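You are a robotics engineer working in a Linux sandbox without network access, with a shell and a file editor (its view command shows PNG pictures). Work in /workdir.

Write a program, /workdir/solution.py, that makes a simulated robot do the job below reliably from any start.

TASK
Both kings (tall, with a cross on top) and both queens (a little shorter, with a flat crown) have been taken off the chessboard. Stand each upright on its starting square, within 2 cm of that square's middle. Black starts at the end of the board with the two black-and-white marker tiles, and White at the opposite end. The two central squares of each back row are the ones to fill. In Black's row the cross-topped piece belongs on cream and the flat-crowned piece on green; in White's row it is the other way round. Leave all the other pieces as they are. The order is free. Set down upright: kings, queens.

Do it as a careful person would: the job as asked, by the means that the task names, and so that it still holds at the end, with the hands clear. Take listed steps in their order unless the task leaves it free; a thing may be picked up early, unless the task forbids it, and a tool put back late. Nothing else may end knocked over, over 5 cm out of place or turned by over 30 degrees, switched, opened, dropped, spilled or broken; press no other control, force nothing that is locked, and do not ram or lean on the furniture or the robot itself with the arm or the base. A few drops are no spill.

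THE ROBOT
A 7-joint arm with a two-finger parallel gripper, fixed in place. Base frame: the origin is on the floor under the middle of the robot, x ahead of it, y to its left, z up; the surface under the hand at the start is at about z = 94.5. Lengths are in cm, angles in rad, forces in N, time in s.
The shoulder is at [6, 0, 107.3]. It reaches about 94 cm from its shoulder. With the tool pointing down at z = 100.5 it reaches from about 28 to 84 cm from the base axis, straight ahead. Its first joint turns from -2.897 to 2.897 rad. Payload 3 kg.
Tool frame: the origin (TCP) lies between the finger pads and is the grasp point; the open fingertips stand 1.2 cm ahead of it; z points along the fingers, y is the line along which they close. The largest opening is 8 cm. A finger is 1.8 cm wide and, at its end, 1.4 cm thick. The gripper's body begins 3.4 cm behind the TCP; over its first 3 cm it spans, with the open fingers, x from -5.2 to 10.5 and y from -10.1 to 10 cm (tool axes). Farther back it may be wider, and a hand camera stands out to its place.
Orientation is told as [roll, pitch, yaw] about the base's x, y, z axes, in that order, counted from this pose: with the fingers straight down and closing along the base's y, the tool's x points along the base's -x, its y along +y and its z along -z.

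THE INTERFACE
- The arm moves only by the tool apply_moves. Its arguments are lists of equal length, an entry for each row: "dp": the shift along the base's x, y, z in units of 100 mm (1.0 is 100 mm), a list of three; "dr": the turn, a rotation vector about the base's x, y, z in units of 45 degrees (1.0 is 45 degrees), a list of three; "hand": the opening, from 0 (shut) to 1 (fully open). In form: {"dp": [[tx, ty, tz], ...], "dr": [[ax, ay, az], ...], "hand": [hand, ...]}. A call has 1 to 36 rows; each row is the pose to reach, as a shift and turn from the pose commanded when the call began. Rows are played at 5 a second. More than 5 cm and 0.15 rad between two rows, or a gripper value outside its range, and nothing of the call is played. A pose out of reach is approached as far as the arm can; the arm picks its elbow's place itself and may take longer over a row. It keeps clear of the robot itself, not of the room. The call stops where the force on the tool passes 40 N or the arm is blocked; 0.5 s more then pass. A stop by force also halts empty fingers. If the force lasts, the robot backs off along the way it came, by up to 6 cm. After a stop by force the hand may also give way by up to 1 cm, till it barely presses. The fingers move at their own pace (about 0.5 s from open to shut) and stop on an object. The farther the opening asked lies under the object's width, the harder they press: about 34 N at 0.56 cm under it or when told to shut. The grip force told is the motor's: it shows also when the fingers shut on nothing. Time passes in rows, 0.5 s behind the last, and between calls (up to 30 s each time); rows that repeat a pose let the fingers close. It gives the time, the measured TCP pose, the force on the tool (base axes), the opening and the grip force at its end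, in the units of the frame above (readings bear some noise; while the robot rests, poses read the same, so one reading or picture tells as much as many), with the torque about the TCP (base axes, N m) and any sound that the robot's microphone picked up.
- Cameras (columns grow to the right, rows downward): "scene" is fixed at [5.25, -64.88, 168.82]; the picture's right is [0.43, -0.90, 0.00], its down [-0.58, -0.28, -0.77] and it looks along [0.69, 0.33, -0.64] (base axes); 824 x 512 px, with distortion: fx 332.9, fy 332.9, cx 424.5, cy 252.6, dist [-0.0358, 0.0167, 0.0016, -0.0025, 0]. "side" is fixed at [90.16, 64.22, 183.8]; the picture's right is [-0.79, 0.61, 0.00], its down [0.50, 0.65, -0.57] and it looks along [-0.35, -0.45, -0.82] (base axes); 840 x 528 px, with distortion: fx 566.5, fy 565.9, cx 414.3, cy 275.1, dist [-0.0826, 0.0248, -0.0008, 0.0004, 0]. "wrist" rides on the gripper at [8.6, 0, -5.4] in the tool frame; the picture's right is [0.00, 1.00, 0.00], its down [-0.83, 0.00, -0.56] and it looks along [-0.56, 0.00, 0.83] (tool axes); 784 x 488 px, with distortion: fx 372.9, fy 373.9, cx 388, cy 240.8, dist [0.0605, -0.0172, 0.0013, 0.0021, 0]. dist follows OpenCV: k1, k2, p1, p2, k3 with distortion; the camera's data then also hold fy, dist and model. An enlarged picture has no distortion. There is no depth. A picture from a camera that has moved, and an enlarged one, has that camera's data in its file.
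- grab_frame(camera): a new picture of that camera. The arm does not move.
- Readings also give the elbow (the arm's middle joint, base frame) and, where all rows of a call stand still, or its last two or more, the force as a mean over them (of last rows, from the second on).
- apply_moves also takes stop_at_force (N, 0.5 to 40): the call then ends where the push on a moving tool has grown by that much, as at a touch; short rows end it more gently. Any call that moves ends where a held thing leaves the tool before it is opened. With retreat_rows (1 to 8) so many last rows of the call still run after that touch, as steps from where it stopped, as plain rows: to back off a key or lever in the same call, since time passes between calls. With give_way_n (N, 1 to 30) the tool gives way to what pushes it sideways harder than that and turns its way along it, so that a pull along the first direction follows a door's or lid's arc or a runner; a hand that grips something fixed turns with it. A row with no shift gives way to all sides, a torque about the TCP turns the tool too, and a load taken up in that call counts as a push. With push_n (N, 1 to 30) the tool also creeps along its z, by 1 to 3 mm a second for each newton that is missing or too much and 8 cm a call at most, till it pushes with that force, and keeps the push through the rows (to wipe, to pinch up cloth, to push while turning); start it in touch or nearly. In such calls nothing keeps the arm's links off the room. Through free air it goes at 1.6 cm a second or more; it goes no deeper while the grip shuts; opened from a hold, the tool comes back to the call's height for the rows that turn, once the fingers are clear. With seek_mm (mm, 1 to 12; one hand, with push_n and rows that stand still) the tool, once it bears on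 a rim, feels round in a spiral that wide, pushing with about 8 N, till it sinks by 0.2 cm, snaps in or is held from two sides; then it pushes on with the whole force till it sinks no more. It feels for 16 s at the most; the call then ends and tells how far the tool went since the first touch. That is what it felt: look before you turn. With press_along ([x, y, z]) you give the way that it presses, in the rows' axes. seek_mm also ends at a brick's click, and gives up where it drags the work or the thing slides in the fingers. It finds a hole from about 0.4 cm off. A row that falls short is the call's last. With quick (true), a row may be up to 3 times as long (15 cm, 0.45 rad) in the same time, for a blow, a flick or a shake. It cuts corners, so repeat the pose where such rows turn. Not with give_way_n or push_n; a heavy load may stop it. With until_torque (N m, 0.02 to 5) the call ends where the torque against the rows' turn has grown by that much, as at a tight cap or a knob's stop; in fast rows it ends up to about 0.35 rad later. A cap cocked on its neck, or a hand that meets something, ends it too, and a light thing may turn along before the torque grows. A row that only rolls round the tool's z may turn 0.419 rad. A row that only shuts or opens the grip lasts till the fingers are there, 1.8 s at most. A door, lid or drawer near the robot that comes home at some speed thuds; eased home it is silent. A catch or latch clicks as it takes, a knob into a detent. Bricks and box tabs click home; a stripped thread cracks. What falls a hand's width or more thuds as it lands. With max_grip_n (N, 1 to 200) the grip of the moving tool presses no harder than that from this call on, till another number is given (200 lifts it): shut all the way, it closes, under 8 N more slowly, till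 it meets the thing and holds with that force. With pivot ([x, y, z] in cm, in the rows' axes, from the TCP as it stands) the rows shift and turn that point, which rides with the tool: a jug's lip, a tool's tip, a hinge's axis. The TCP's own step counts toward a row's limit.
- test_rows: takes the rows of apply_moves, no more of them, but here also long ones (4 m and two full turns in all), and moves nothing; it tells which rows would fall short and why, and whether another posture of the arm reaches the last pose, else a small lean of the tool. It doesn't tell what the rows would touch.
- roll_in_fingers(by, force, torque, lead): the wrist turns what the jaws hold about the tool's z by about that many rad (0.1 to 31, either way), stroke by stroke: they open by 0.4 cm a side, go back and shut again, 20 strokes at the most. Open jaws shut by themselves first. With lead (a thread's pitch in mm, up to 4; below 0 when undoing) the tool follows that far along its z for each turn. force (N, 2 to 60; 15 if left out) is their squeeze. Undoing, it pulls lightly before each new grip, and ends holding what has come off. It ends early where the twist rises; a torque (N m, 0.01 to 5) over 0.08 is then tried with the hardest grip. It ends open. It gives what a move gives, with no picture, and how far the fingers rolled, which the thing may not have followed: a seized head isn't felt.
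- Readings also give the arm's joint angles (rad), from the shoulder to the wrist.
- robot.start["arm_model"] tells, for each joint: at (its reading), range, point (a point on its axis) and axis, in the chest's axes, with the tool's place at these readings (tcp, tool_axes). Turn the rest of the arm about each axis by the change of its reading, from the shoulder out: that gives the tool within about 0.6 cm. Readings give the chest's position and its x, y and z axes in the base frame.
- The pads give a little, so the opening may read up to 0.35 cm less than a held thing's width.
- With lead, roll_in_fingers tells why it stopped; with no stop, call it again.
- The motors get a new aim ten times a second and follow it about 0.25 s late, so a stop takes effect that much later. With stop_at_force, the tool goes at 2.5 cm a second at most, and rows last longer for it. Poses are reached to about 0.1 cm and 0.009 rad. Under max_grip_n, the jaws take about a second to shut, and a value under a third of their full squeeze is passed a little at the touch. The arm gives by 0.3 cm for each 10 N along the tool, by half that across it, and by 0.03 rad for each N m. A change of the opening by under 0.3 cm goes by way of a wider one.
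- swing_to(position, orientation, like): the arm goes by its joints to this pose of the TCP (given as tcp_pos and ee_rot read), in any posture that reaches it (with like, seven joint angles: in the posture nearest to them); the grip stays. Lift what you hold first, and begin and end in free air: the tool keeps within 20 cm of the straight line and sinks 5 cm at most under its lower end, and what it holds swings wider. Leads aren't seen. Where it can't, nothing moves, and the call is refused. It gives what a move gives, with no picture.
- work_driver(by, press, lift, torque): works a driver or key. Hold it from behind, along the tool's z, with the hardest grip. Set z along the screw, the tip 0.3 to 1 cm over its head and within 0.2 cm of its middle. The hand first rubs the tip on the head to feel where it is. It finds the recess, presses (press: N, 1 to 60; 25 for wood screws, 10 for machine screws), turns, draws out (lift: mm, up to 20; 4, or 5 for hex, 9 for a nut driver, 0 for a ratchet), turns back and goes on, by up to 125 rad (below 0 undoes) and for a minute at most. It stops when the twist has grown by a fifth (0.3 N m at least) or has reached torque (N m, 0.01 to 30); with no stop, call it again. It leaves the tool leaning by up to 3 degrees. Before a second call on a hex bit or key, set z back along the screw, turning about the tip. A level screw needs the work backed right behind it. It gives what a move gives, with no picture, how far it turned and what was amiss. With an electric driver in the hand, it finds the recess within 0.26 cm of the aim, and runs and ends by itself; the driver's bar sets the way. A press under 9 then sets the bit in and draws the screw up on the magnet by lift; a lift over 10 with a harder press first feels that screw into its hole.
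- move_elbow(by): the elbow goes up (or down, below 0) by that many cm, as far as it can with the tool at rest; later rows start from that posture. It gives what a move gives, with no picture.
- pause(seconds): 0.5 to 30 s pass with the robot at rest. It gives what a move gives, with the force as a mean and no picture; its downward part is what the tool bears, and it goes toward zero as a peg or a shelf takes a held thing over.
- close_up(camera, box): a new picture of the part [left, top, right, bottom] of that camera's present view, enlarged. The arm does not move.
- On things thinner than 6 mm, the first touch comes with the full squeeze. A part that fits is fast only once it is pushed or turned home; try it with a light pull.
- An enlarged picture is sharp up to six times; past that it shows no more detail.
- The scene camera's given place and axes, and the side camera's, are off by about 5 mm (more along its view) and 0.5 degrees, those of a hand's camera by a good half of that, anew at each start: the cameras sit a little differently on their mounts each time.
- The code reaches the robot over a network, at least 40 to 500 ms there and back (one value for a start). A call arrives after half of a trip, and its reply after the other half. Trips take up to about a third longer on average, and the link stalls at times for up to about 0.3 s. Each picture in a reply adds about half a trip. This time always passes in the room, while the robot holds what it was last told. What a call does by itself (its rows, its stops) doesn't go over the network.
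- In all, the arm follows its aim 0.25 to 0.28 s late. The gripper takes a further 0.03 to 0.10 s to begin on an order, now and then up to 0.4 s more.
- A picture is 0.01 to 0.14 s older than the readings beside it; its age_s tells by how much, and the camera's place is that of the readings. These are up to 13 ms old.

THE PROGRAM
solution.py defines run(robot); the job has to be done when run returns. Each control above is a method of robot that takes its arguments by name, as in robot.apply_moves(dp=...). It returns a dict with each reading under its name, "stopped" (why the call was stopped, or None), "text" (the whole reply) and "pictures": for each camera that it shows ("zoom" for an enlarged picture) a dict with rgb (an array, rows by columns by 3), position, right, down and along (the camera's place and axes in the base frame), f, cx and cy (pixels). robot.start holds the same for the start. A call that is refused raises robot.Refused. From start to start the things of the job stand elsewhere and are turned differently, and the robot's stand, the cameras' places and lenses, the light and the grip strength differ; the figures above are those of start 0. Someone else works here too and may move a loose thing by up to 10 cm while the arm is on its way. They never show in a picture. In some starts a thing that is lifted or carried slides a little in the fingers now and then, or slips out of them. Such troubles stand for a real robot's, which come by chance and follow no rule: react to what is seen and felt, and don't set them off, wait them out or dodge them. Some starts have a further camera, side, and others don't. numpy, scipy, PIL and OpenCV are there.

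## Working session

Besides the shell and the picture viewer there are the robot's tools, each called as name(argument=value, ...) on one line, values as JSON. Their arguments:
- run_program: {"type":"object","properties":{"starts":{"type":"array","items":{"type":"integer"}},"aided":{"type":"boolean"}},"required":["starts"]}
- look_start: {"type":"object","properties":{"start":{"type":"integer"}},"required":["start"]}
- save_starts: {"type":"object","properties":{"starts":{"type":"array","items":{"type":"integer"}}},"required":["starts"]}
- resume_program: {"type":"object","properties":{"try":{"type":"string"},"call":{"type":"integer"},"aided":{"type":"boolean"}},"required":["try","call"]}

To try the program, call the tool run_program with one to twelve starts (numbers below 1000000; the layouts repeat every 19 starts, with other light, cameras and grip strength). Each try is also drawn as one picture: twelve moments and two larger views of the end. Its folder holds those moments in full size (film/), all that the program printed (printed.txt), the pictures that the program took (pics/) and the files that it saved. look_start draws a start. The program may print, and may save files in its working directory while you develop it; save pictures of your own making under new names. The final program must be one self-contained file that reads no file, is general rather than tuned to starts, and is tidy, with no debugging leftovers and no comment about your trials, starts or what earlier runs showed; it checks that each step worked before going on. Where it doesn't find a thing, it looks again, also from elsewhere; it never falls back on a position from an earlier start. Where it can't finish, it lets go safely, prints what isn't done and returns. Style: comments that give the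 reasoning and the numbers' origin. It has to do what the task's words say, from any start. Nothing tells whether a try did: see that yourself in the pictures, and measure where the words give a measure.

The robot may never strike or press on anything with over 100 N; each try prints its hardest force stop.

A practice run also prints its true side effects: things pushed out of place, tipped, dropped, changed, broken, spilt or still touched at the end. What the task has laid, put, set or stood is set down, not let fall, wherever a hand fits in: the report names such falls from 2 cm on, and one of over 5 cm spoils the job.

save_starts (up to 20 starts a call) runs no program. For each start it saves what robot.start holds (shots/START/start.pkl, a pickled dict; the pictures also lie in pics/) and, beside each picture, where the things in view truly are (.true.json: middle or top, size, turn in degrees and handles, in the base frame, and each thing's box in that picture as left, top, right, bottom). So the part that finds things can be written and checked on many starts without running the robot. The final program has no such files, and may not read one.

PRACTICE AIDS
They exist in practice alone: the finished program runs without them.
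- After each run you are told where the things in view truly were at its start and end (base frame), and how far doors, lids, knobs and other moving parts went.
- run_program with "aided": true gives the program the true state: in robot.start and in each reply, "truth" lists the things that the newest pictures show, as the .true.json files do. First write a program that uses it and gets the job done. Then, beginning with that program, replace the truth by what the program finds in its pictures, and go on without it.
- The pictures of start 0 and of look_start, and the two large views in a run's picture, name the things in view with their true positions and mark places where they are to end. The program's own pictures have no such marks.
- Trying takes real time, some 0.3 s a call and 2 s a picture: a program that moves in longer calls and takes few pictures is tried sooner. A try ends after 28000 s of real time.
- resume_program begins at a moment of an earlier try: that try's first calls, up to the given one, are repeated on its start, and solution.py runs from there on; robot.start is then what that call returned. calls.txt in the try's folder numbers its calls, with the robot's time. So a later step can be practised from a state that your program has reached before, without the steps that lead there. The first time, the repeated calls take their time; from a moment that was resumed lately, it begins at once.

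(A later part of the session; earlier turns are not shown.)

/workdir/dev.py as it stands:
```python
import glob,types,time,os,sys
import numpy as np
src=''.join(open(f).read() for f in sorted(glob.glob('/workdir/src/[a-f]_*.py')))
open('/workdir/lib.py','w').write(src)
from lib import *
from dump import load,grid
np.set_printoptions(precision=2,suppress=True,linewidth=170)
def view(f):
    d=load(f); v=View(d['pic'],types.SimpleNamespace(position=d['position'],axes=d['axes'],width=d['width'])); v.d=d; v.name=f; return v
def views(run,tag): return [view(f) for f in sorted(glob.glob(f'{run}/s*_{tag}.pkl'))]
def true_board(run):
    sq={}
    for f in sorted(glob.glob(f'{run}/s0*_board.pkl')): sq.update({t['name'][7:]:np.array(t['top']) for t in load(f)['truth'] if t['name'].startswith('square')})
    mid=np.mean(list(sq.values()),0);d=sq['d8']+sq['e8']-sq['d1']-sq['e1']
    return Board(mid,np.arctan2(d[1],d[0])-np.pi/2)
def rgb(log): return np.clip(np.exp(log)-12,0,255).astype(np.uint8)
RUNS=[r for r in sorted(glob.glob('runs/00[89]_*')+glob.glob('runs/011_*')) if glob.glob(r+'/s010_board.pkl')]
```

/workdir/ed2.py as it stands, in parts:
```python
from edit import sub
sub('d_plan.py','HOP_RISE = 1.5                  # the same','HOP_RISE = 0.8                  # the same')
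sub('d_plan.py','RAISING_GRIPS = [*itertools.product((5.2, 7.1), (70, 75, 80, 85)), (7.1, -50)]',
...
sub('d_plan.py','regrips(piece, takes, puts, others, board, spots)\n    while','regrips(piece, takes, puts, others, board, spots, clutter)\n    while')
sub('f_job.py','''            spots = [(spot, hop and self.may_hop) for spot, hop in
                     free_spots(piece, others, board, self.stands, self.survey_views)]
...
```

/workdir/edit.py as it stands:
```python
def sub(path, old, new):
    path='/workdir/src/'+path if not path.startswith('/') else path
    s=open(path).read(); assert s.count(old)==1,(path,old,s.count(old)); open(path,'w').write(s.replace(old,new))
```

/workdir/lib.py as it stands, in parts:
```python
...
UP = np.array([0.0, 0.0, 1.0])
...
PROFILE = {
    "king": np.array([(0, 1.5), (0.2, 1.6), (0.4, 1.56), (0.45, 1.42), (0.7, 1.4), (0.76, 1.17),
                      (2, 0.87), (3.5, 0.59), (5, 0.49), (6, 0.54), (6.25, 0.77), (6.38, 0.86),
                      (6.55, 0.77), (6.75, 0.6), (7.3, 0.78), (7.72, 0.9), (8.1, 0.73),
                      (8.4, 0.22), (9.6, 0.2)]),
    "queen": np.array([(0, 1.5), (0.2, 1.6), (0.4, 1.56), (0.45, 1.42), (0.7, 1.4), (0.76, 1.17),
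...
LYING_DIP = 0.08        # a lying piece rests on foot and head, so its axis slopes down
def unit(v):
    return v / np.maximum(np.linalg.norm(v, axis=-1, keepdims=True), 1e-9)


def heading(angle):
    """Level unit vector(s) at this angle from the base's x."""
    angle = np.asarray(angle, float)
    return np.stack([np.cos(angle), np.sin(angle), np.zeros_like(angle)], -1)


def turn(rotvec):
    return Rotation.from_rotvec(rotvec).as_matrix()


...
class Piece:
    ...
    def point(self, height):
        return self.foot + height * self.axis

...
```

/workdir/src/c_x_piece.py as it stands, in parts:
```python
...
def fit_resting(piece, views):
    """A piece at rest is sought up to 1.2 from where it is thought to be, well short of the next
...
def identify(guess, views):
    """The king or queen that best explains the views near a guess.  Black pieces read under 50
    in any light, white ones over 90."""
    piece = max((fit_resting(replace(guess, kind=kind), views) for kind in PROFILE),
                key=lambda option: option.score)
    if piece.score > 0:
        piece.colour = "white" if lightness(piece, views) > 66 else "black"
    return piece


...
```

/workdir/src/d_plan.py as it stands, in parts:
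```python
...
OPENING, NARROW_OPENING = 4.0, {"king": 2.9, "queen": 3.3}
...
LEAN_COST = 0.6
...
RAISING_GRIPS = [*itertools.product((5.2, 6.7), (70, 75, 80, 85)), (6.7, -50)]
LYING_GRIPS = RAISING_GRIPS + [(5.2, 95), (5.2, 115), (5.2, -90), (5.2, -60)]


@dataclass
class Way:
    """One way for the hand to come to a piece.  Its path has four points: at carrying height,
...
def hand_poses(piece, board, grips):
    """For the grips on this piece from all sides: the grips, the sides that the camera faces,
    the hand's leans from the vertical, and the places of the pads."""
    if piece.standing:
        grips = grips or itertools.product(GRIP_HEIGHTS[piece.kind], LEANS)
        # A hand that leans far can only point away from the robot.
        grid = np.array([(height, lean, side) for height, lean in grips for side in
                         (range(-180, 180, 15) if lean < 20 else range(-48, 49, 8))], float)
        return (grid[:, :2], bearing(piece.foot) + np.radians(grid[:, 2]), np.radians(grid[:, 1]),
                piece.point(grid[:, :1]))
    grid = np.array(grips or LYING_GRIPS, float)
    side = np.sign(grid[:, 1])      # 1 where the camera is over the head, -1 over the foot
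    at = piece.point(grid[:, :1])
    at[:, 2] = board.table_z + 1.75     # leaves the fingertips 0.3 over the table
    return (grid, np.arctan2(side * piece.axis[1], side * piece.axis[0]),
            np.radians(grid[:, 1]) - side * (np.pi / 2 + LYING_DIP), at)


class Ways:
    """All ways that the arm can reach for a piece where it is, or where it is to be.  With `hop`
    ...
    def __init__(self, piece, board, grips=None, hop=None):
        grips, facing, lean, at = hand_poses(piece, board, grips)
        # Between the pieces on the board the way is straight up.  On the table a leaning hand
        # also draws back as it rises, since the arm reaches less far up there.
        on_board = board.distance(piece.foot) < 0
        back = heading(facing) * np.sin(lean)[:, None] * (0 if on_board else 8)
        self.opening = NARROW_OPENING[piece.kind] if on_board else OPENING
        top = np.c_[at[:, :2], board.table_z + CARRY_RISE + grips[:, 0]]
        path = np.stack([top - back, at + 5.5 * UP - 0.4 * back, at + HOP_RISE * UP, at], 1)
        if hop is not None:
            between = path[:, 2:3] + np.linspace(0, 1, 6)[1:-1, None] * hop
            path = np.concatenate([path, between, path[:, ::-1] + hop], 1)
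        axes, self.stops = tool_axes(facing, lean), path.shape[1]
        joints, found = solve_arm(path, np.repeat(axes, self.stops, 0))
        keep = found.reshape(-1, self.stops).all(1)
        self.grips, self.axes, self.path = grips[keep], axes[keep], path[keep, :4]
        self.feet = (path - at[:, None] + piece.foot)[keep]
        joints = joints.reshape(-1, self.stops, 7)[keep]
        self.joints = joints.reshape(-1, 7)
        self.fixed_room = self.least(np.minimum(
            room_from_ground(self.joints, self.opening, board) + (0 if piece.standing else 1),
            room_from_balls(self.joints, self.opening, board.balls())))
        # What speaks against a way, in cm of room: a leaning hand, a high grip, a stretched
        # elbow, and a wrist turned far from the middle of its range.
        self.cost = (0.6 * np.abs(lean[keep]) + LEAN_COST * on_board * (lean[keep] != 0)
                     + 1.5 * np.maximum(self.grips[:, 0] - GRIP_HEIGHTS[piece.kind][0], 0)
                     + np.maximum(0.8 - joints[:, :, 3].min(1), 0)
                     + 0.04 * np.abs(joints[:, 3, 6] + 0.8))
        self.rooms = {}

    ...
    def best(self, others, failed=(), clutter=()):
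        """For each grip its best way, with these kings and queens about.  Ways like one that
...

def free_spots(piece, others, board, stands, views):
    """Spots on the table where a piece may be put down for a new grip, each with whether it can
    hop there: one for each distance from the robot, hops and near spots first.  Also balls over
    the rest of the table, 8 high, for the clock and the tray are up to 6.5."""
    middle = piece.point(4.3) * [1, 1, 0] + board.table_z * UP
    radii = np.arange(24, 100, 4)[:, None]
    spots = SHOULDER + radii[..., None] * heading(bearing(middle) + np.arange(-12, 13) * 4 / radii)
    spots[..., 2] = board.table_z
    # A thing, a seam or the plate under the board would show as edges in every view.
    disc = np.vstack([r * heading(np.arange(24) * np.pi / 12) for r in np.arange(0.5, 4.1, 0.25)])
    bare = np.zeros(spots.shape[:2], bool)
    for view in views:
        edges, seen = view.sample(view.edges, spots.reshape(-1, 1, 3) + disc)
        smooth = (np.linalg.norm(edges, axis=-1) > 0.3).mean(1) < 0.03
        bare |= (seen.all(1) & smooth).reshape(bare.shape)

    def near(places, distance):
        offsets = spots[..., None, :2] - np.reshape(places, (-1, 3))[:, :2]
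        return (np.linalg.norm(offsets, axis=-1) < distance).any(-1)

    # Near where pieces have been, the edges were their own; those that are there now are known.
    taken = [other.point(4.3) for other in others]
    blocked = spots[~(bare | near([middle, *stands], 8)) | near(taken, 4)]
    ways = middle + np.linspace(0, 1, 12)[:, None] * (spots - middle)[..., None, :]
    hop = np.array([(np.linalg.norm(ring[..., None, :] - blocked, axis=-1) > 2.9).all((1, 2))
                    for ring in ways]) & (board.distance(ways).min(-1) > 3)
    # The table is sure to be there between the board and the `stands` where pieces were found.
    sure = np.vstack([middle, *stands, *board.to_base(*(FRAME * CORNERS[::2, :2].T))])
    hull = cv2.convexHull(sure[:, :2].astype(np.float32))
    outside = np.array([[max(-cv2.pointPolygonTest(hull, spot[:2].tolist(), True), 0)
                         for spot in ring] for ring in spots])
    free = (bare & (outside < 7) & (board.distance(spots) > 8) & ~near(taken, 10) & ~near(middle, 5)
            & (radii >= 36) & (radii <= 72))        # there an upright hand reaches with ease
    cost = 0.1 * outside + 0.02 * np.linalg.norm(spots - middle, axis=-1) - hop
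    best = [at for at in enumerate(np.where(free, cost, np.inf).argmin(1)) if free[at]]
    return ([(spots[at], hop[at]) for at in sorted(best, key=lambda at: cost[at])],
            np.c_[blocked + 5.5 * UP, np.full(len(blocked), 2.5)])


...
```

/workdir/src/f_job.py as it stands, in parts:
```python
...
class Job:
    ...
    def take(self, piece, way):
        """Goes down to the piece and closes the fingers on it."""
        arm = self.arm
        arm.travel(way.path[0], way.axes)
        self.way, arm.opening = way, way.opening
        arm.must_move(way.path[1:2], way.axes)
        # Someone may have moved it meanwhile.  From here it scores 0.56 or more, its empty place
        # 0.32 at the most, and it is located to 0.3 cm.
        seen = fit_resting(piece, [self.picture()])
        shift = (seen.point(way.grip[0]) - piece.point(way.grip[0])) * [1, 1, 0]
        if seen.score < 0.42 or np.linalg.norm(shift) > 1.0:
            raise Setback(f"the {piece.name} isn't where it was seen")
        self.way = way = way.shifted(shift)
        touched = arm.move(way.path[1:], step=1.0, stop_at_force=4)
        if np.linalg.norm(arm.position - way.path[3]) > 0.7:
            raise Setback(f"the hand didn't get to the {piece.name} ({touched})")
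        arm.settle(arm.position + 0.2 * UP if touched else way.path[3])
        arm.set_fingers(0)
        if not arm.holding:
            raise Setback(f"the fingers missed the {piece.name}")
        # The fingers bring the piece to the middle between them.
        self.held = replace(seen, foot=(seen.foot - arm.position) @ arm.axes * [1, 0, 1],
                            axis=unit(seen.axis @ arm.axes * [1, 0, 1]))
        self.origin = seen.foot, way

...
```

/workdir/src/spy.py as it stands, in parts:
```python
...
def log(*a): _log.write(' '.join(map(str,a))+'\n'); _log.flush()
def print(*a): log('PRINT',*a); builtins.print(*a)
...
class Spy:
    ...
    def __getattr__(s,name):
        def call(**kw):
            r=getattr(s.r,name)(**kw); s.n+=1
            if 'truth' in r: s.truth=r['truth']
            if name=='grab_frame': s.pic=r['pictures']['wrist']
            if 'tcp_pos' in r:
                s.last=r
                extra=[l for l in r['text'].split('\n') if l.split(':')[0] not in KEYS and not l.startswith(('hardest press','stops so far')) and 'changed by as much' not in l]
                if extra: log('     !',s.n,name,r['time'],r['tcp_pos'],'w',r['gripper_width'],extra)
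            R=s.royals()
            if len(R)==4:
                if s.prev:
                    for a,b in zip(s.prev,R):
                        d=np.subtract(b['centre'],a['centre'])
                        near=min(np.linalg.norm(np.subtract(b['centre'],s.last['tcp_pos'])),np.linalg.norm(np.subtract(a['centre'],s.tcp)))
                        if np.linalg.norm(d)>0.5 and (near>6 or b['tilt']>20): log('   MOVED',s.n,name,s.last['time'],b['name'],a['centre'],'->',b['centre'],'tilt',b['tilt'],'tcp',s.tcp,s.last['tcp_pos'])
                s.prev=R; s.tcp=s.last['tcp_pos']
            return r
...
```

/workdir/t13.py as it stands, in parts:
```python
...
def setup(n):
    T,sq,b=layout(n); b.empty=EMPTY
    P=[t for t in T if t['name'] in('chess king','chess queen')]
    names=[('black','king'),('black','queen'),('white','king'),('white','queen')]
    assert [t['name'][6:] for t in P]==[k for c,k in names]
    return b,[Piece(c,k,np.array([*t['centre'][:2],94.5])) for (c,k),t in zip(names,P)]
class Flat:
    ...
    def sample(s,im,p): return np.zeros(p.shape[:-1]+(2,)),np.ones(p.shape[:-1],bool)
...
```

```bash
cd /workdir && cat > ed3.py <<'EOF'
from edit import sub
sub('c_x_piece.py','''    """The king or queen that best explains the views near a guess.  Black pieces read under 50
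    in any light, white ones over 90."""
    piece = max((fit_resting(replace(guess, kind=kind), views) for kind in PROFILE),
                key=lambda option: option.score)
''','''    """The king or queen that best explains the views near a guess; a lying one may also be the
    other way round.  Black pieces read under 50 in any light, white ones over 90."""
    back = guess.axis * [-1, -1, 1]
    poses = [guess] + [replace(guess, foot=guess.point(4.3) - 4.3 * back, axis=back)] * (
        not guess.standing)
    piece = max((fit_resting(replace(pose, kind=kind), views) for pose in poses for kind in PROFILE),
                key=lambda option: option.score)
''')
sub('c_x_piece.py','''    back = guess.axis * [-1, -1, 1]
    poses = [guess] + [replace(guess, foot=guess.point(4.3) - 4.3 * back, axis=back)] * (
        not guess.standing)
    piece = max((fit_resting(replace(pose, kind=kind), views) for pose in poses for kind in PROFILE),
                key=lambda option: option.score)
''','''    options = [replace(guess, kind=kind) for kind in PROFILE]
    if not guess.standing:
        back = guess.axis * [-1, -1, 1]
        options += [replace(p, foot=p.point(4.3) - 4.3 * back, axis=back) for p in options]
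    piece = max((fit_resting(option, views) for option in options), key=lambda p: p.score)
''')
sub('d_plan.py','''LYING_GRIPS = RAISING_GRIPS + [(5.2, 95), (5.2, 115), (5.2, -90), (5.2, -60)]
''','''LYING_GRIPS = RAISING_GRIPS + [(5.2, 95), (5.2, 115), (5.2, -90), (5.2, -60)]
# The hand may come to it askew by so many degrees: the closing pads turn it into line.  For that
# they open wider: at 45 degrees the stem and the pads' own width take up 3.5.
SKEWS, WIDE_OPENING = (-45, -25, 0, 25, 45), 5.0
''')
sub('d_plan.py','''    the hand's leans from the vertical, and the places of the pads."""''','''    the hand's leans from the vertical, the places of the pads, and the skews."""''')
sub('d_plan.py','''                piece.point(grid[:, :1]))
    grid = np.array(grips or LYING_GRIPS, float)
    side = np.sign(grid[:, 1])      # 1 where the camera is over the head, -1 over the foot
    at = piece.point(grid[:, :1])
    at[:, 2] = board.table_z + 1.75     # leaves the fingertips 0.3 over the table
    return (grid, np.arctan2(side * piece.axis[1], side * piece.axis[0]),
            np.radians(grid[:, 1]) - side * (np.pi / 2 + LYING_DIP), at)
''','''                piece.point(grid[:, :1]), np.zeros(len(grid)))
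    grid = np.array([(*grip, skew) for grip in grips or LYING_GRIPS for skew in SKEWS], float)
    side = np.sign(grid[:, 1])      # 1 where the camera is over the head, -1 over the foot
    at, skew = piece.point(grid[:, :1]), np.radians(grid[:, 2])
    at[:, 2] = board.table_z + 1.75     # leaves the fingertips 0.3 over the table
    return (grid[:, :2], np.arctan2(side * piece.axis[1], side * piece.axis[0]) + skew,
            np.radians(grid[:, 1]) - side * (np.pi / 2 + LYING_DIP), at, skew)
''')
sub('d_plan.py','grips, facing, lean, at = hand_poses','grips, facing, lean, at, skew = hand_poses')
sub('d_plan.py','''        self.opening = NARROW_OPENING[piece.kind] if on_board else OPENING
''','''        self.opening = (NARROW_OPENING[piece.kind] if on_board else
                        OPENING if piece.standing else WIDE_OPENING)
''')
sub('d_plan.py','''        # What speaks against a way, in cm of room: a leaning hand, a high grip, a stretched
        # elbow, and a wrist turned far from the middle of its range.
        self.cost = (0.6 * np.abs(lean[keep]) + LEAN_COST * on_board * (lean[keep] != 0)
''','''        # What speaks against a way, in cm of room: a leaning or skewed hand, a high grip, a
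        # stretched elbow, and a wrist turned far from the middle of its range.
        self.cost = ((0.6 * np.abs(lean) + LEAN_COST * on_board * (lean != 0) + np.abs(skew))[keep]
''')
sub('d_plan.py','''def free_spots(piece''','''def looks_bare(points, views):
    """For each point, whether a view shows no edges within 4 cm of it.  A thing that is there
    shows some in every view; so does, for points on the table, a seam or the board's plate."""
    disc = np.vstack([r * heading(np.arange(24) * np.pi / 12) for r in np.arange(0.5, 4.1, 0.25)])
    bare = np.zeros(points.shape[:-1], bool)
    for view in views:
        edges, seen = view.sample(view.edges, points.reshape(-1, 1, 3) + disc)
        smooth = (np.linalg.norm(edges, axis=-1) > 0.3).mean(1) < 0.03
        bare |= (seen.all(1) & smooth).reshape(bare.shape)
    return bare


def free_spots(piece''')
sub('d_plan.py','''    # A thing, a seam or the plate under the board would show as edges in every view.
    disc = np.vstack([r * heading(np.arange(24) * np.pi / 12) for r in np.arange(0.5, 4.1, 0.25)])
    bare = np.zeros(spots.shape[:2], bool)
    for view in views:
        edges, seen = view.sample(view.edges, spots.reshape(-1, 1, 3) + disc)
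        smooth = (np.linalg.norm(edges, axis=-1) > 0.3).mean(1) < 0.03
        bare |= (seen.all(1) & smooth).reshape(bare.shape)

''','''    bare, raised = looks_bare(spots, views), spots + 5.5 * UP

''')
sub('d_plan.py','''    blocked = spots[~(bare | near([middle, *stands], 8)) | near(taken, 4)]
''','''    known = near([middle, *stands], 8)
    blocked = spots[~(bare | known) | near(taken, 4)]
    clutter = raised[~(bare | known | looks_bare(raised, views))]
''')
sub('d_plan.py','np.c_[blocked + 5.5 * UP, np.full(len(blocked), 2.5)])','np.c_[clutter, np.full(len(clutter), 2.5)])')
sub('f_job.py','''        self.held = replace(seen, foot=(seen.foot - arm.position) @ arm.axes * [1, 0, 1],
                            axis=unit(seen.axis @ arm.axes * [1, 0, 1]))
''','''        gripped = (seen.point(way.grip[0]) - arm.position) @ arm.axes * [1, 0, 1]
        axis = turn(np.radians(way.grip[1]) * np.array([0, 1, 0])) @ -UP
        self.held = replace(seen, foot=gripped - way.grip[0] * axis, axis=axis)
''')
EOF
python3 ed3.py && cat > t18.py <<'EOF'
from t13 import *
b,pieces=setup(15)
# check the held axis formula
for p in (pieces[0], Piece('black','king',np.array([60,10,96.1]),unit(np.array([-1,0.3,-0.083])))):
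    w=Ways(p,b)
    for g,way in list(w.best([]).items())[::3]:
        print(g,p.axis@way.axes, turn(np.radians(g[1])*np.array([0,1,0]))@-UP, round(way.worth,2))
EOF
python3 t18.py | sed 's/np.float64//g'; grep -n -B3 -A3 "refus" runs/028_start16/calls.txt | head -20
```

```text
((6.7), (0.0)) [ 0.  0. -1.] [ 0.  0. -1.] 1.65
((6.7), (-20.0)) [-0.34  0.   -0.94] [ 0.34  0.   -0.94] 1.44
((6.7), (30.0)) [ 0.5   0.   -0.87] [-0.5   0.   -0.87] 1.29
((6.7), (45.0)) [ 0.71  0.   -0.71] [-0.71  0.   -0.71] 1.15
((6.7), (60.0)) [ 0.87  0.   -0.5 ] [-0.87  0.   -0.5 ] 0.98
((7.2), (10.0)) [ 0.17  0.   -0.98] [-0.17  0.   -0.98] 0.77
((7.2), (25.0)) [ 0.42  0.   -0.91] [-0.42  0.   -0.91] 0.59
((7.2), (40.0)) [ 0.64  0.   -0.77] [-0.64  0.   -0.77] 0.45
((7.2), (55.0)) [ 0.82  0.   -0.57] [-0.82  0.   -0.57] 0.31
((7.9), (-10.0)) [-0.17 -0.   -0.98] [ 0.17  0.   -0.98] -0.26
((7.9), (20.0)) [ 0.34  0.   -0.94] [-0.34  0.   -0.94] -0.41
((7.9), (35.0)) [ 0.57  0.   -0.82] [-0.57  0.   -0.82] -0.55
((7.9), (50.0)) [ 0.77  0.   -0.64] [-0.77  0.   -0.64] -0.7
((5.2), (95.0)) [1.   0.   0.09] [-1.    0.    0.09] 1.49
((6.7), (85.0)) [ 1.    0.   -0.09] [-1.    0.   -0.09] 1.3
((5.2), (115.0)) [0.91 0.   0.42] [-0.91  0.    0.42] 1.09
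((5.2), (70.0)) [ 0.94  0.   -0.34] [-0.94  0.   -0.34] 0.99
((6.7), (-50.0)) [-0.77 -0.   -0.64] [ 0.77  0.   -0.64] 0.83
```

```bash
cd /workdir && python3 - <<'EOF'
from edit import sub
sub('f_job.py','''        gripped = (seen.point(way.grip[0]) - arm.position) @ arm.axes * [1, 0, 1]
        axis = turn(np.radians(way.grip[1]) * np.array([0, 1, 0])) @ -UP
        self.held = replace(seen, foot=gripped - way.grip[0] * axis, axis=axis)
''','''        height, lean = way.grip[0], np.radians(way.grip[1])
        gripped = (seen.point(height) - arm.position) @ arm.axes * [1, 0, 1]
        axis = np.array([np.sin(lean), 0, -np.cos(lean)])
        self.held = replace(seen, foot=gripped - height * axis, axis=axis)
''')
sub('spy.py','''            r=getattr(s.r,name)(**kw); s.n+=1
''','''            try: r=getattr(s.r,name)(**kw)
            except s.Refused as e: log('REFUSED',name,kw,'from',s.last['joint angles'],s.last['tcp_pos'],e); raise
            s.n+=1
''')
EOF
grep -n -B4 "move was refused" runs/028_start16/log.txt | cut -c1-200; ls runs/028_start16/s1{0,1}[0-9]_* | tr '\n' ' '; cat > t19.py <<'EOF'
from dev import *
for i in (112,113,114):
    v=view(glob.glob(f'runs/028_start16/s{i}_*')[0]); print(v.name,v.d['position'],v.d['joints'])
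EOF
python3 t19.py; sed -n '318,334p' runs/028_start16/calls.txt
```

```text
80-  examine s100 [17.9, 96.2, 96.1] lying 0.63 ->
81-  examine s100 [16.4, 84.1, 96.1] lying 0.63 ->
82-survey #270 t=652.0
83-  examine s114 [76.0, 68.7, 94.5]  0.42 ->
84:PRINT Setback: a move was refused (it found no way there; nothing moved).
runs/028_start16/s100_examine.pkl runs/028_start16/s101_examine.pkl runs/028_start16/s102_survey.pkl runs/028_start16/s103_survey.pkl runs/028_start16/s104_survey.pkl runs/028_start16/s105_survey.pkl runs/028_start16/s106_survey.pkl runs/028_start16/s107_survey.pkl runs/028_start16/s108_survey.pkl runs/028_start16/s109_survey.pkl runs/028_start16/s110_survey.pkl runs/028_start16/s111_survey.pkl runs/028_start16/s112_survey.pkl runs/028_start16/s113_survey.pkl runs/028_start16/s114_examine.pkl runs/028_start16/s115_confirm.pkl runs/028_start16/s116_confirm.pkl runs/028_start16/s117_confirm.pkl runs/028_start16/s118_local.pkl runs/028_start16/s119_local.pkl runs/028_start16/s112_survey.pkl [ 51.29 -32.9  130.05] [-0.51  0.05 -0.12  1.41  0.01  1.68 -3.15]
runs/028_start16/s113_survey.pkl [ 23.19 -53.18 130.06] [-1.14  0.05 -0.12  1.41  0.01  1.68 -3.15]
runs/028_start16/s114_examine.pkl [ 62.85  55.61 118.79] [ 0.73  0.7   0.08  0.84 -0.05  1.29  0.01]
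318 773.7 s swing_to
319 774.1 s grab_frame
320 778.4 s swing_to
321 778.8 s grab_frame
322 782.2 s swing_to
323 784.7 s swing_to
324 785.1 s grab_frame
325 788.0 s swing_to
326 790.3 s swing_to
327 790.7 s grab_frame
328 793.4 s swing_to
329 793.9 s grab_frame
330 797.3 s swing_to
331 797.8 s grab_frame
332 801.8 s swing_to
333 802.2 s grab_frame
334 806.5 s swing_to
```

```bash
cd /workdir && ls && wc -l src/*.py && cat build.sh && cat lg.sh
```

```text
bak
base.py
build.sh
dev.py
dump.py
ed1.py
ed2.py
ed3.py
edit.py
exp1.py
kin.py
layouts.py
lg.sh
lib.py
overlay.py
pics
prof.py
runs
sheet.py
shots
slides.py
solution.py
src
start0
summ.py
t1.py
t10.py
t11.py
t12.py
t13.py
t14.py
t15.py
t16.py
t17.py
t18.py
t19.py
t2.py
t20.py
t21.py
t3.py
t4.py
t5.py
t6.py
t7.py
t8.py
t9.py
t_sag.py
tmp.png
v
   45 src/a_head.py
  248 src/b_geom.py
   55 src/c_v_view.py
  148 src/c_w_board.py
  176 src/c_x_piece.py
  280 src/d_plan.py
  118 src/e_arm.py
  334 src/f_job.py
   69 src/spy.py
   22 src/x_grip.py
    6 src/x_look.py
   25 src/x_probe.py
   24 src/x_topple.py
   56 src/x_trial.py
   54 src/x_trial1.py
 1660 total
#!/bin/bash
cd /workdir
if [ "$1" = final ]; then cat src/[a-f]_*.py > solution.py; else cat src/[a-f]_*.py src/spy.py $2 > solution.py; fi
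python3 -c "import ast;ast.parse(open('solution.py').read())" && wc -l solution.py
#!/bin/bash
grep -v "force on the tool changed" $1/log.txt | grep -v "examine.*->$" | grep -vE "^     ! .*\['hardest press[^']*'(, 'stops so far: [0-9]+')?\]$" | grep -vE "MOVED.*tilt (9[0-9]|[4-8][0-9]) tcp.*12[0-9]\.[0-9]+\]$" | cut -c1-${2:-190}
```

```bash
cd /workdir && cat src/a_head.py src/b_geom.py src/c_v_view.py
```

```text
"""Stand both kings and both queens on their starting squares.

The hand camera finds the board and the loose pieces, a model of the whole arm picks grips and
an order that touch nothing else, and every piece is looked at before it is taken, while it is
held and after it is let go.  Lengths are in cm, in the base frame; angles are in rad unless a
name or a comment says degrees.
"""
import functools
import itertools
from dataclasses import dataclass, field, replace

import cv2
import numpy as np
from scipy.optimize import least_squares
from scipy.spatial.transform import Rotation

UP = np.array([0.0, 0.0, 1.0])

# ---------------------------------------------------------------------------------------------
# The chess set (sizes measured in close pictures)
# ---------------------------------------------------------------------------------------------
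TABLE_Z = 94.5          # from the robot's description; the board's measured height refines it
BOARD_RISE = 3.6        # playing surface above the table
SQUARE = 3.92           # pitch of the squares
FRAME = 18.2            # from the board's middle to the outside of its red frame

# Turned outlines as (height, radius).  The king's cross counts as its upright bar only.
PROFILE = {
    "king": np.array([(0, 1.5), (0.2, 1.6), (0.4, 1.56), (0.45, 1.42), (0.7, 1.4), (0.76, 1.17),
                      (2, 0.87), (3.5, 0.59), (5, 0.49), (6, 0.54), (6.25, 0.77), (6.38, 0.86),
                      (6.55, 0.77), (6.75, 0.6), (7.3, 0.78), (7.72, 0.9), (8.1, 0.73),
                      (8.4, 0.22), (9.6, 0.2)]),
    "queen": np.array([(0, 1.5), (0.2, 1.6), (0.4, 1.56), (0.45, 1.42), (0.7, 1.4), (0.76, 1.17),
                       (2, 0.84), (3.5, 0.54), (5, 0.44), (6.3, 0.48), (6.7, 0.67), (6.82, 0.73),
                       (6.95, 0.7), (7.1, 0.66), (7.52, 0.84), (8.3, 1.11), (8.45, 1.06),
                       (8.6, 0.8)]),
}
# Balls (height, radius) that wrap a piece, for keeping clear of it.  "other" wraps any of the
# smaller pieces: the bishop is the tallest (7.9), and no head but a knight's is over 2 wide.
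WRAP = {
    "king": [(0.6, 1.65), (2.2, 1.1), (3.6, 0.9), (5, 0.9), (6.4, 1.0), (7.7, 1.0), (9.05, 0.75)],
    "queen": [(0.6, 1.65), (2.2, 1.1), (3.6, 0.9), (5, 0.9), (6.4, 0.9), (7.9, 1.25)],
    "other": [(0.6, 1.55), (2.6, 1.3), (4.2, 1.2), (5.6, 1.2), (6.8, 1.15)],
}
LYING_DIP = 0.08        # a lying piece rests on foot and head, so its axis slopes down


def unit(v):
    return v / np.maximum(np.linalg.norm(v, axis=-1, keepdims=True), 1e-9)


def heading(angle):
    """Level unit vector(s) at this angle from the base's x."""
    angle = np.asarray(angle, float)
    return np.stack([np.cos(angle), np.sin(angle), np.zeros_like(angle)], -1)


def turn(rotvec):
    return Rotation.from_rotvec(rotvec).as_matrix()


def box_distance(points, middle, half):
    """Distance of points from an axis-parallel box, negative inside."""
    out = np.abs(points - middle) - half
    return np.linalg.norm(np.maximum(out, 0), axis=-1) + np.minimum(out.max(-1), 0)


@dataclass(eq=False)
class Piece:
    colour: str
    kind: str
    foot: np.ndarray = None                                  # middle of its underside
    axis: np.ndarray = field(default_factory=UP.copy)        # from the foot to the top
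    score: float = 0.0                                       # how well pictures bear it out

    @property
    def name(self):
        return f"{self.colour} {self.kind}"

    @property
    def standing(self):
        return self.axis[2] > 0.9

    def point(self, height):
        return self.foot + height * self.axis

    def overlaps(self, other):
        """Whether both are one and the same: two middles can't be nearer than a foot is wide."""
        return np.linalg.norm((self.point(4) - other.point(4))[:2]) < 2.5

    def balls(self):
        return np.array([(*self.point(h), r) for h, r in WRAP[self.kind]])


@dataclass(eq=False)
class Board:
    """Its y axis runs from White's end to Black's, its x axis along the rows."""
    middle: np.ndarray
    yaw: float
    green: int = 0          # (file + row) % 2 of the green squares, both counted from 0
    empty: frozenset = frozenset()      # squares that were seen to be bare

    @property
    def axes(self):
        return turn(self.yaw * UP)

    @property
    def table_z(self):
        return self.middle[2] - BOARD_RISE

    def to_base(self, x, y):
        x, y = np.broadcast_arrays(x, y)
        return self.middle + np.stack([x, y, np.zeros(x.shape)], -1) @ self.axes.T

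    def to_board(self, points):
        return (points - self.middle) @ self.axes

    def square(self, file, row):
        return self.to_base((file - 3.5) * SQUARE, (row - 3.5) * SQUARE)

    def home(self, piece):
        """White's king and Black's queen belong on green, the other two on cream."""
        row = 0 if piece.colour == "white" else 7
        on_green = (piece.colour == "white") == (piece.kind == "king")
        file = next(f for f in (3, 4) if ((f + row) % 2 == self.green) == on_green)
        return self.square(file, row)

    def distance(self, points):
        """Distance from the board's slab, taken to reach down to the table."""
        return box_distance(self.to_board(points), -2 * UP, np.array([FRAME, FRAME, 2.2]))

    def balls(self):
        """The other pieces: every square counts as taken unless it was seen bare."""
        free = self.empty | {(3, 0), (4, 0), (3, 7), (4, 7)}
        return np.vstack([Piece("", "other", self.square(*at)).balls()
                          for at in itertools.product(range(8), repeat=2) if at not in free])


# ---------------------------------------------------------------------------------------------
# The arm's shape and reach
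# ---------------------------------------------------------------------------------------------
SHOULDER = np.array([6.0, 0.0, 107.3])
TOOL_DOWN = np.diag([-1.0, 1.0, -1.0])      # the tool's axes when its orientation reads zero
# Per joint: offset, length, twist (modified Denavit-Hartenberg), then the sign and the zero of
# its reading.  They reproduce the points and axes in robot.start["arm_model"].
LINKS = [(0, 0, 0, 1, 0), (0, 0, -np.pi / 2, 1, 0), (0, 31.6, np.pi / 2, 1, 0),
         (8.25, 0, np.pi / 2, -1, 0), (-8.25, 38.4, -np.pi / 2, 1, 0),
         (0, 0, np.pi / 2, -1, np.pi), (8.8, 20.7, np.pi / 2, 1, np.pi)]
# The joints' ranges, less about 0.15 because the arm's own posture strays from the planned one.
# The shoulder leans back only as far as near grips need; the elbow ends where the arm is straight.
JOINT_MIN = np.array([-2.7, -1.0, -2.7, 0.47, -2.7, -0.42, -3.5])
JOINT_MAX = np.array([2.7, 1.6, 2.7, 2.88, 2.7, 2.97, 1.9])
# Balls (link, x, y, z, radius) around the links from the upper arm to the wrist, and boxes
# (middle, half size; tool axes) around the hand, fitted to the robot's outline in pictures.
ARM_BALLS = np.array([
    (1, 0, -13, 0, 6), (1, 0, -18, 0, 6), (2, 0, 0, -10, 6), (2, 2, 1.5, -6, 5.8),
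    (2, 5, 3.5, -3, 5.8), (2, 8.25, 6, 0, 5.6), (2, 8.25, 2, 0, 5.6), (3, 0, 0, 2, 5.6),
    (3, 0, 0, 6, 5.6), (3, -4, 3, 3.5, 5.8), (3, -8.25, 6.5, 1, 5.8), (3, -8.25, 11, 0, 6),
    (4, 0, 0, -22, 6), (4, 0, 4, -18, 5.2), (4, 0, 2.5, -13, 5.2), (4, 0, 7.5, -13, 4),
    (4, 0, 4, -6.5, 5.2), (4, 0, 8.5, -7, 4), (4, 0, 8, 0, 5), (4, 0, 4, 0, 5.4),
    (5, 0, 0, 1, 5.2), (5, 4.4, 0, 0, 5.2), (5, 8.8, 3.5, 0, 5), (5, 8.8, -1.5, 0, 5),
    (6, 0, 0, -13.2, 4.8), (6, 0, -6.4, -12.2, 3.4)])
HAND_BOXES = np.array([
    [(0, 0, -5), (2.2, 10.2, 1.6)], [(0, 0, -8.7), (3.2, 10.4, 2.3)],       # body
    [(-3.6, 0, -5.9), (1.6, 1.6, 2.5)],                                     # block on its back
    [(8.8, 0, -5.9), (2.0, 1.6, 2.1)], [(5.5, 0, -8), (2.5, 0.7, 3)]])      # camera and bracket
ARM_DOUBT = 0.5         # the links' places are less sure than the hand's
CORNERS = np.array(list(itertools.product((-1, 1), repeat=3)))


def hand_boxes(opening):
    """The hand's boxes with those of both pads and both fingers."""
    y = opening / 2
    fingers = [box for s in (-1, 1) for box in ([(0, s * (y + 0.7), 0.2), (0.9, 0.7, 1.0)],
                                                [(0, s * (y + 1.6), -2.1), (1.05, 1.0, 1.3)])]
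    return np.concatenate([HAND_BOXES, fingers])


def link_frames(joints):
    """The seven links' frames (n, 7, 4, 4) for n postures; the last one is the tool's."""
    joints = np.atleast_2d(joints)
    frame = np.tile(np.eye(4), (len(joints), 1, 1))
    frame[:, :3, 3] = SHOULDER
    frames = []
    for (offset, length, twist, sign, zero), reading in zip(LINKS, joints.T):
        c, s = np.cos(sign * reading + zero), np.sin(sign * reading + zero)
        ct, st = np.cos(twist), np.sin(twist)
        step = np.zeros_like(frame)
        step[:, 0, 0], step[:, 0, 1] = c, -s
        step[:, 1, 0], step[:, 1, 1] = s * ct, c * ct
        step[:, 2, 0], step[:, 2, 1] = s * st, c * st
        step[:, 1:3, 2] = -st, ct
        step[:, :, 3] = offset, -length * st, length * ct, 1
        frame = frame @ step
        frames.append(frame)
    return np.stack(frames, 1)


def bearing(points):
    """Direction of points as seen from the shoulder."""
    return np.arctan2(points[..., 1] - SHOULDER[1], points[..., 0] - SHOULDER[0])


def reach(points):
    return np.linalg.norm((points - SHOULDER)[..., :2], axis=-1)


def tool_axes(facing, lean):
    """The tool with its camera on the side `facing` and its fingertips swung up towards that
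    side by `lean`.  The fingers always close along a level line, so they don't twist a piece."""
    facing, lean = np.broadcast_arrays(np.asarray(facing, float), np.asarray(lean, float))
    c, s = np.cos(lean)[..., None], np.sin(lean)[..., None]
    x, z = c * heading(facing) + s * UP, s * heading(facing) - c * UP
    return np.stack([x, np.cross(z, x), z], -1)


def solve_arm(positions, axes):
    """Postures for n tool poses with the elbow straight up (joint 3 at zero), and for each
    whether it exists.  Damped least squares, begun from a half-stretched arm."""
    positions, axes = np.reshape(positions, (-1, 3)), np.reshape(axes, (-1, 3, 3))
    joints = np.tile([0.0, 0.3, 0, 1.5, 0, 1.2, 0], (len(positions), 1))
    joints[:, 0] = bearing(positions)
    roll = joints[:, 0] - np.arctan2(axes[:, 1, 1], axes[:, 0, 1]) + np.pi / 2
    low = (JOINT_MIN[6] + JOINT_MAX[6]) / 2 - np.pi
    joints[:, 6] = (roll - low) % (2 * np.pi) + low
    signs = np.array([link[3] for link in LINKS]) * [1, 1, 0, 1, 1, 1, 1]
    found = np.zeros(len(joints), bool)
    for _ in range(40):
        left = np.flatnonzero(~found)
        if not len(left):
            break
        frames = link_frames(joints[left])
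        tcp, spin = frames[:, 6, :3, 3], frames[:, :, :3, 2] * signs[:, None]
        twist = Rotation.from_matrix(axes[left] @ frames[:, 6, :3, :3].transpose(0, 2, 1))
        # 30 cm of shift weigh as much as one radian.
        error = np.hstack([(positions[left] - tcp) / 30, twist.as_rotvec()])
        found[left] = np.linalg.norm(error, axis=1) < 0.001
        slope = np.concatenate([np.cross(spin, tcp[:, None] - frames[:, :, :3, 3]) / 30, spin], 2)
        normal = slope.transpose(0, 2, 1) @ slope + 2e-4 * np.eye(6)
        step = (slope @ np.linalg.solve(normal, error[..., None]))[..., 0]
        step *= np.minimum(1, 0.3 / (np.abs(step).max(1, keepdims=True) + 1e-9))
        joints[left] = np.clip(joints[left] + step, JOINT_MIN, JOINT_MAX)
    return joints, found & (joints[:, 1] >= farthest_back(joints[:, 0]))


def farthest_back(first_joint):
    """How far the shoulder may lean back.  A mast stands behind the robot on its left, so the
    elbow has less room when the arm points to the front right."""
    return np.where((first_joint > -1.4) & (first_joint < -0.45), -0.82, JOINT_MIN[1])


def arm_centres(frames):
    links = frames[:, ARM_BALLS[:, 0].astype(int)]
    return (links[..., :3, :3] @ ARM_BALLS[:, 1:4, None])[..., 0] + links[..., :3, 3]


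def body_points(joints, opening):
    """Per posture, points on the hand and in the arm, and how far the robot reaches round each."""
    frames, boxes = link_frames(joints), hand_boxes(opening)
    # Points along each box's long (y) edges, since an edge may meet the board between corners.
    edges = np.vstack([CORNERS * [1, t, 1] for t in (1, 0.6, 0.2)])
    local = (boxes[:, None, 0] + boxes[:, None, 1] * edges).reshape(-1, 3)
    hand = local @ frames[:, 6, :3, :3].transpose(0, 2, 1) + frames[:, 6, None, :3, 3]
    return (np.concatenate([hand, arm_centres(frames)], 1),
            np.r_[np.zeros(len(local)), ARM_BALLS[:, 4] + ARM_DOUBT])


def lowest(joints):
    """Per posture, the height above the table of the robot's lowest part.  Within 30 cm of the
    shoulder there is only the upper arm, which can't get much higher and isn't counted."""
    points, radii = body_points(joints, 8.0)
    near = np.linalg.norm(points - SHOULDER, axis=-1) < 30
    return np.where(near & (radii > 0), np.inf, points[..., 2] - radii).min(1) - TABLE_Z


def room_from_ground(joints, opening, board):
    """Per posture, the least gap between the robot and the table or the board's slab."""
    points, radii = body_points(joints, opening)
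    return (np.minimum(points[..., 2] - board.table_z, board.distance(points)) - radii).min(1)


def room_from_balls(joints, opening, balls):
    """Per posture, the least gap between the robot and any of the balls (x, y, z, radius)."""
    frames = link_frames(joints)
    if not len(balls):
        return np.full(len(frames), np.inf)
    local = (balls[:, :3] - frames[:, 6, None, :3, 3]) @ frames[:, 6, :3, :3]
    hand = np.min([box_distance(local, *box) for box in hand_boxes(opening)], 0)
    centres = arm_centres(frames)
    squares = ((centres ** 2).sum(-1)[..., None] + (balls[:, :3] ** 2).sum(-1)
               - 2 * centres @ balls[:, :3].T)
    arm = (np.sqrt(np.maximum(squares, 0)) - ARM_BALLS[:, 4, None]).min(1)
    return (np.minimum(hand, arm - ARM_DOUBT) - balls[:, 3]).min(1)


# ---------------------------------------------------------------------------------------------
# Pictures
# ---------------------------------------------------------------------------------------------
def edge_field(log):
    """Per pixel, the direction across the edge there as a vector of twice its angle, so that it
    doesn't matter which side is lighter: in the steel table's glare a white piece is the darker.
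    Its length goes from 0 in grain (slopes of 0.01) to 1 on a clear edge (0.1)."""
    down, right = np.gradient(cv2.GaussianBlur(log, (0, 0), 1.0), axis=(0, 1))
    doubled = np.dstack([(right ** 2 - down ** 2).mean(-1), (2 * right * down).mean(-1)])
    return doubled / ((right ** 2 + down ** 2).mean(-1, keepdims=True) + 0.03 ** 2)


class View:
    """A picture of the hand camera, freed of its distortion, and the camera's place."""

    def __init__(self, picture, arm):
        self.focus = np.array([picture["f"], picture.get("fy", picture["f"])])
        self.centre = np.array([picture["cx"], picture["cy"]])
        lens = np.diag([*self.focus, 1.0])
        lens[:2, 2] = self.centre
        bend = np.array(picture.get("dist", np.zeros(5)), float)
        rgb = np.ascontiguousarray(picture["rgb"], np.uint8)
        self.told = (np.array(picture["position"], float),
                     np.array([picture[k] for k in ("right", "down", "along")], float).T)
        self.position, self.axes = self.told
        # Logarithms make contrasts the same in any light; the 12 keeps grain in the dark small.
        self.log = np.log(cv2.undistort(rgb, lens, bend).astype(np.float32) + 12)
        self.edges = edge_field(self.log)
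        self.free = cv2.undistort(np.full(rgb.shape[:2], 255, np.uint8), lens, bend) // 255
        # The fingers hide what lies behind them; 0.3 wider covers the camera's error.
        for middle, half in hand_boxes(arm.width)[len(HAND_BOXES):]:
            corners = arm.position + (middle + (half + 0.3) * CORNERS) @ arm.axes.T
            cv2.fillConvexPoly(self.free, cv2.convexHull(self.project(corners).astype(np.int32)), 0)
        self.free = cv2.erode(self.free, np.ones((5, 5)), borderValue=0)

    def remount(self, error):
        """Applies the camera's error on its mount: a shift and a turn in its own axes."""
        position, axes = self.told
        self.position, self.axes = position + axes @ error[:3], axes @ turn(error[3:])

    def project(self, points):
        """Pixels of points; those behind the camera land far outside the picture."""
        local = (points - self.position) @ self.axes
        pixels = local[..., :2] / np.maximum(local[..., 2:], 0.5) * self.focus + self.centre
        return np.where(local[..., 2:] > 0.5, pixels, -1e4)

    def sample(self, image, points):
        """The image's values where the points show, and whether they do."""
        pixels = self.project(points).astype(np.float32)
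        rows = pixels.reshape(len(pixels), -1, 2)
        values = cv2.remap(image, rows, None, cv2.INTER_LINEAR)
        seen = cv2.remap(self.free, rows, None, cv2.INTER_NEAREST) > 0
        return values.reshape(pixels.shape[:-1] + image.shape[2:]), seen.reshape(pixels.shape[:-1])
```

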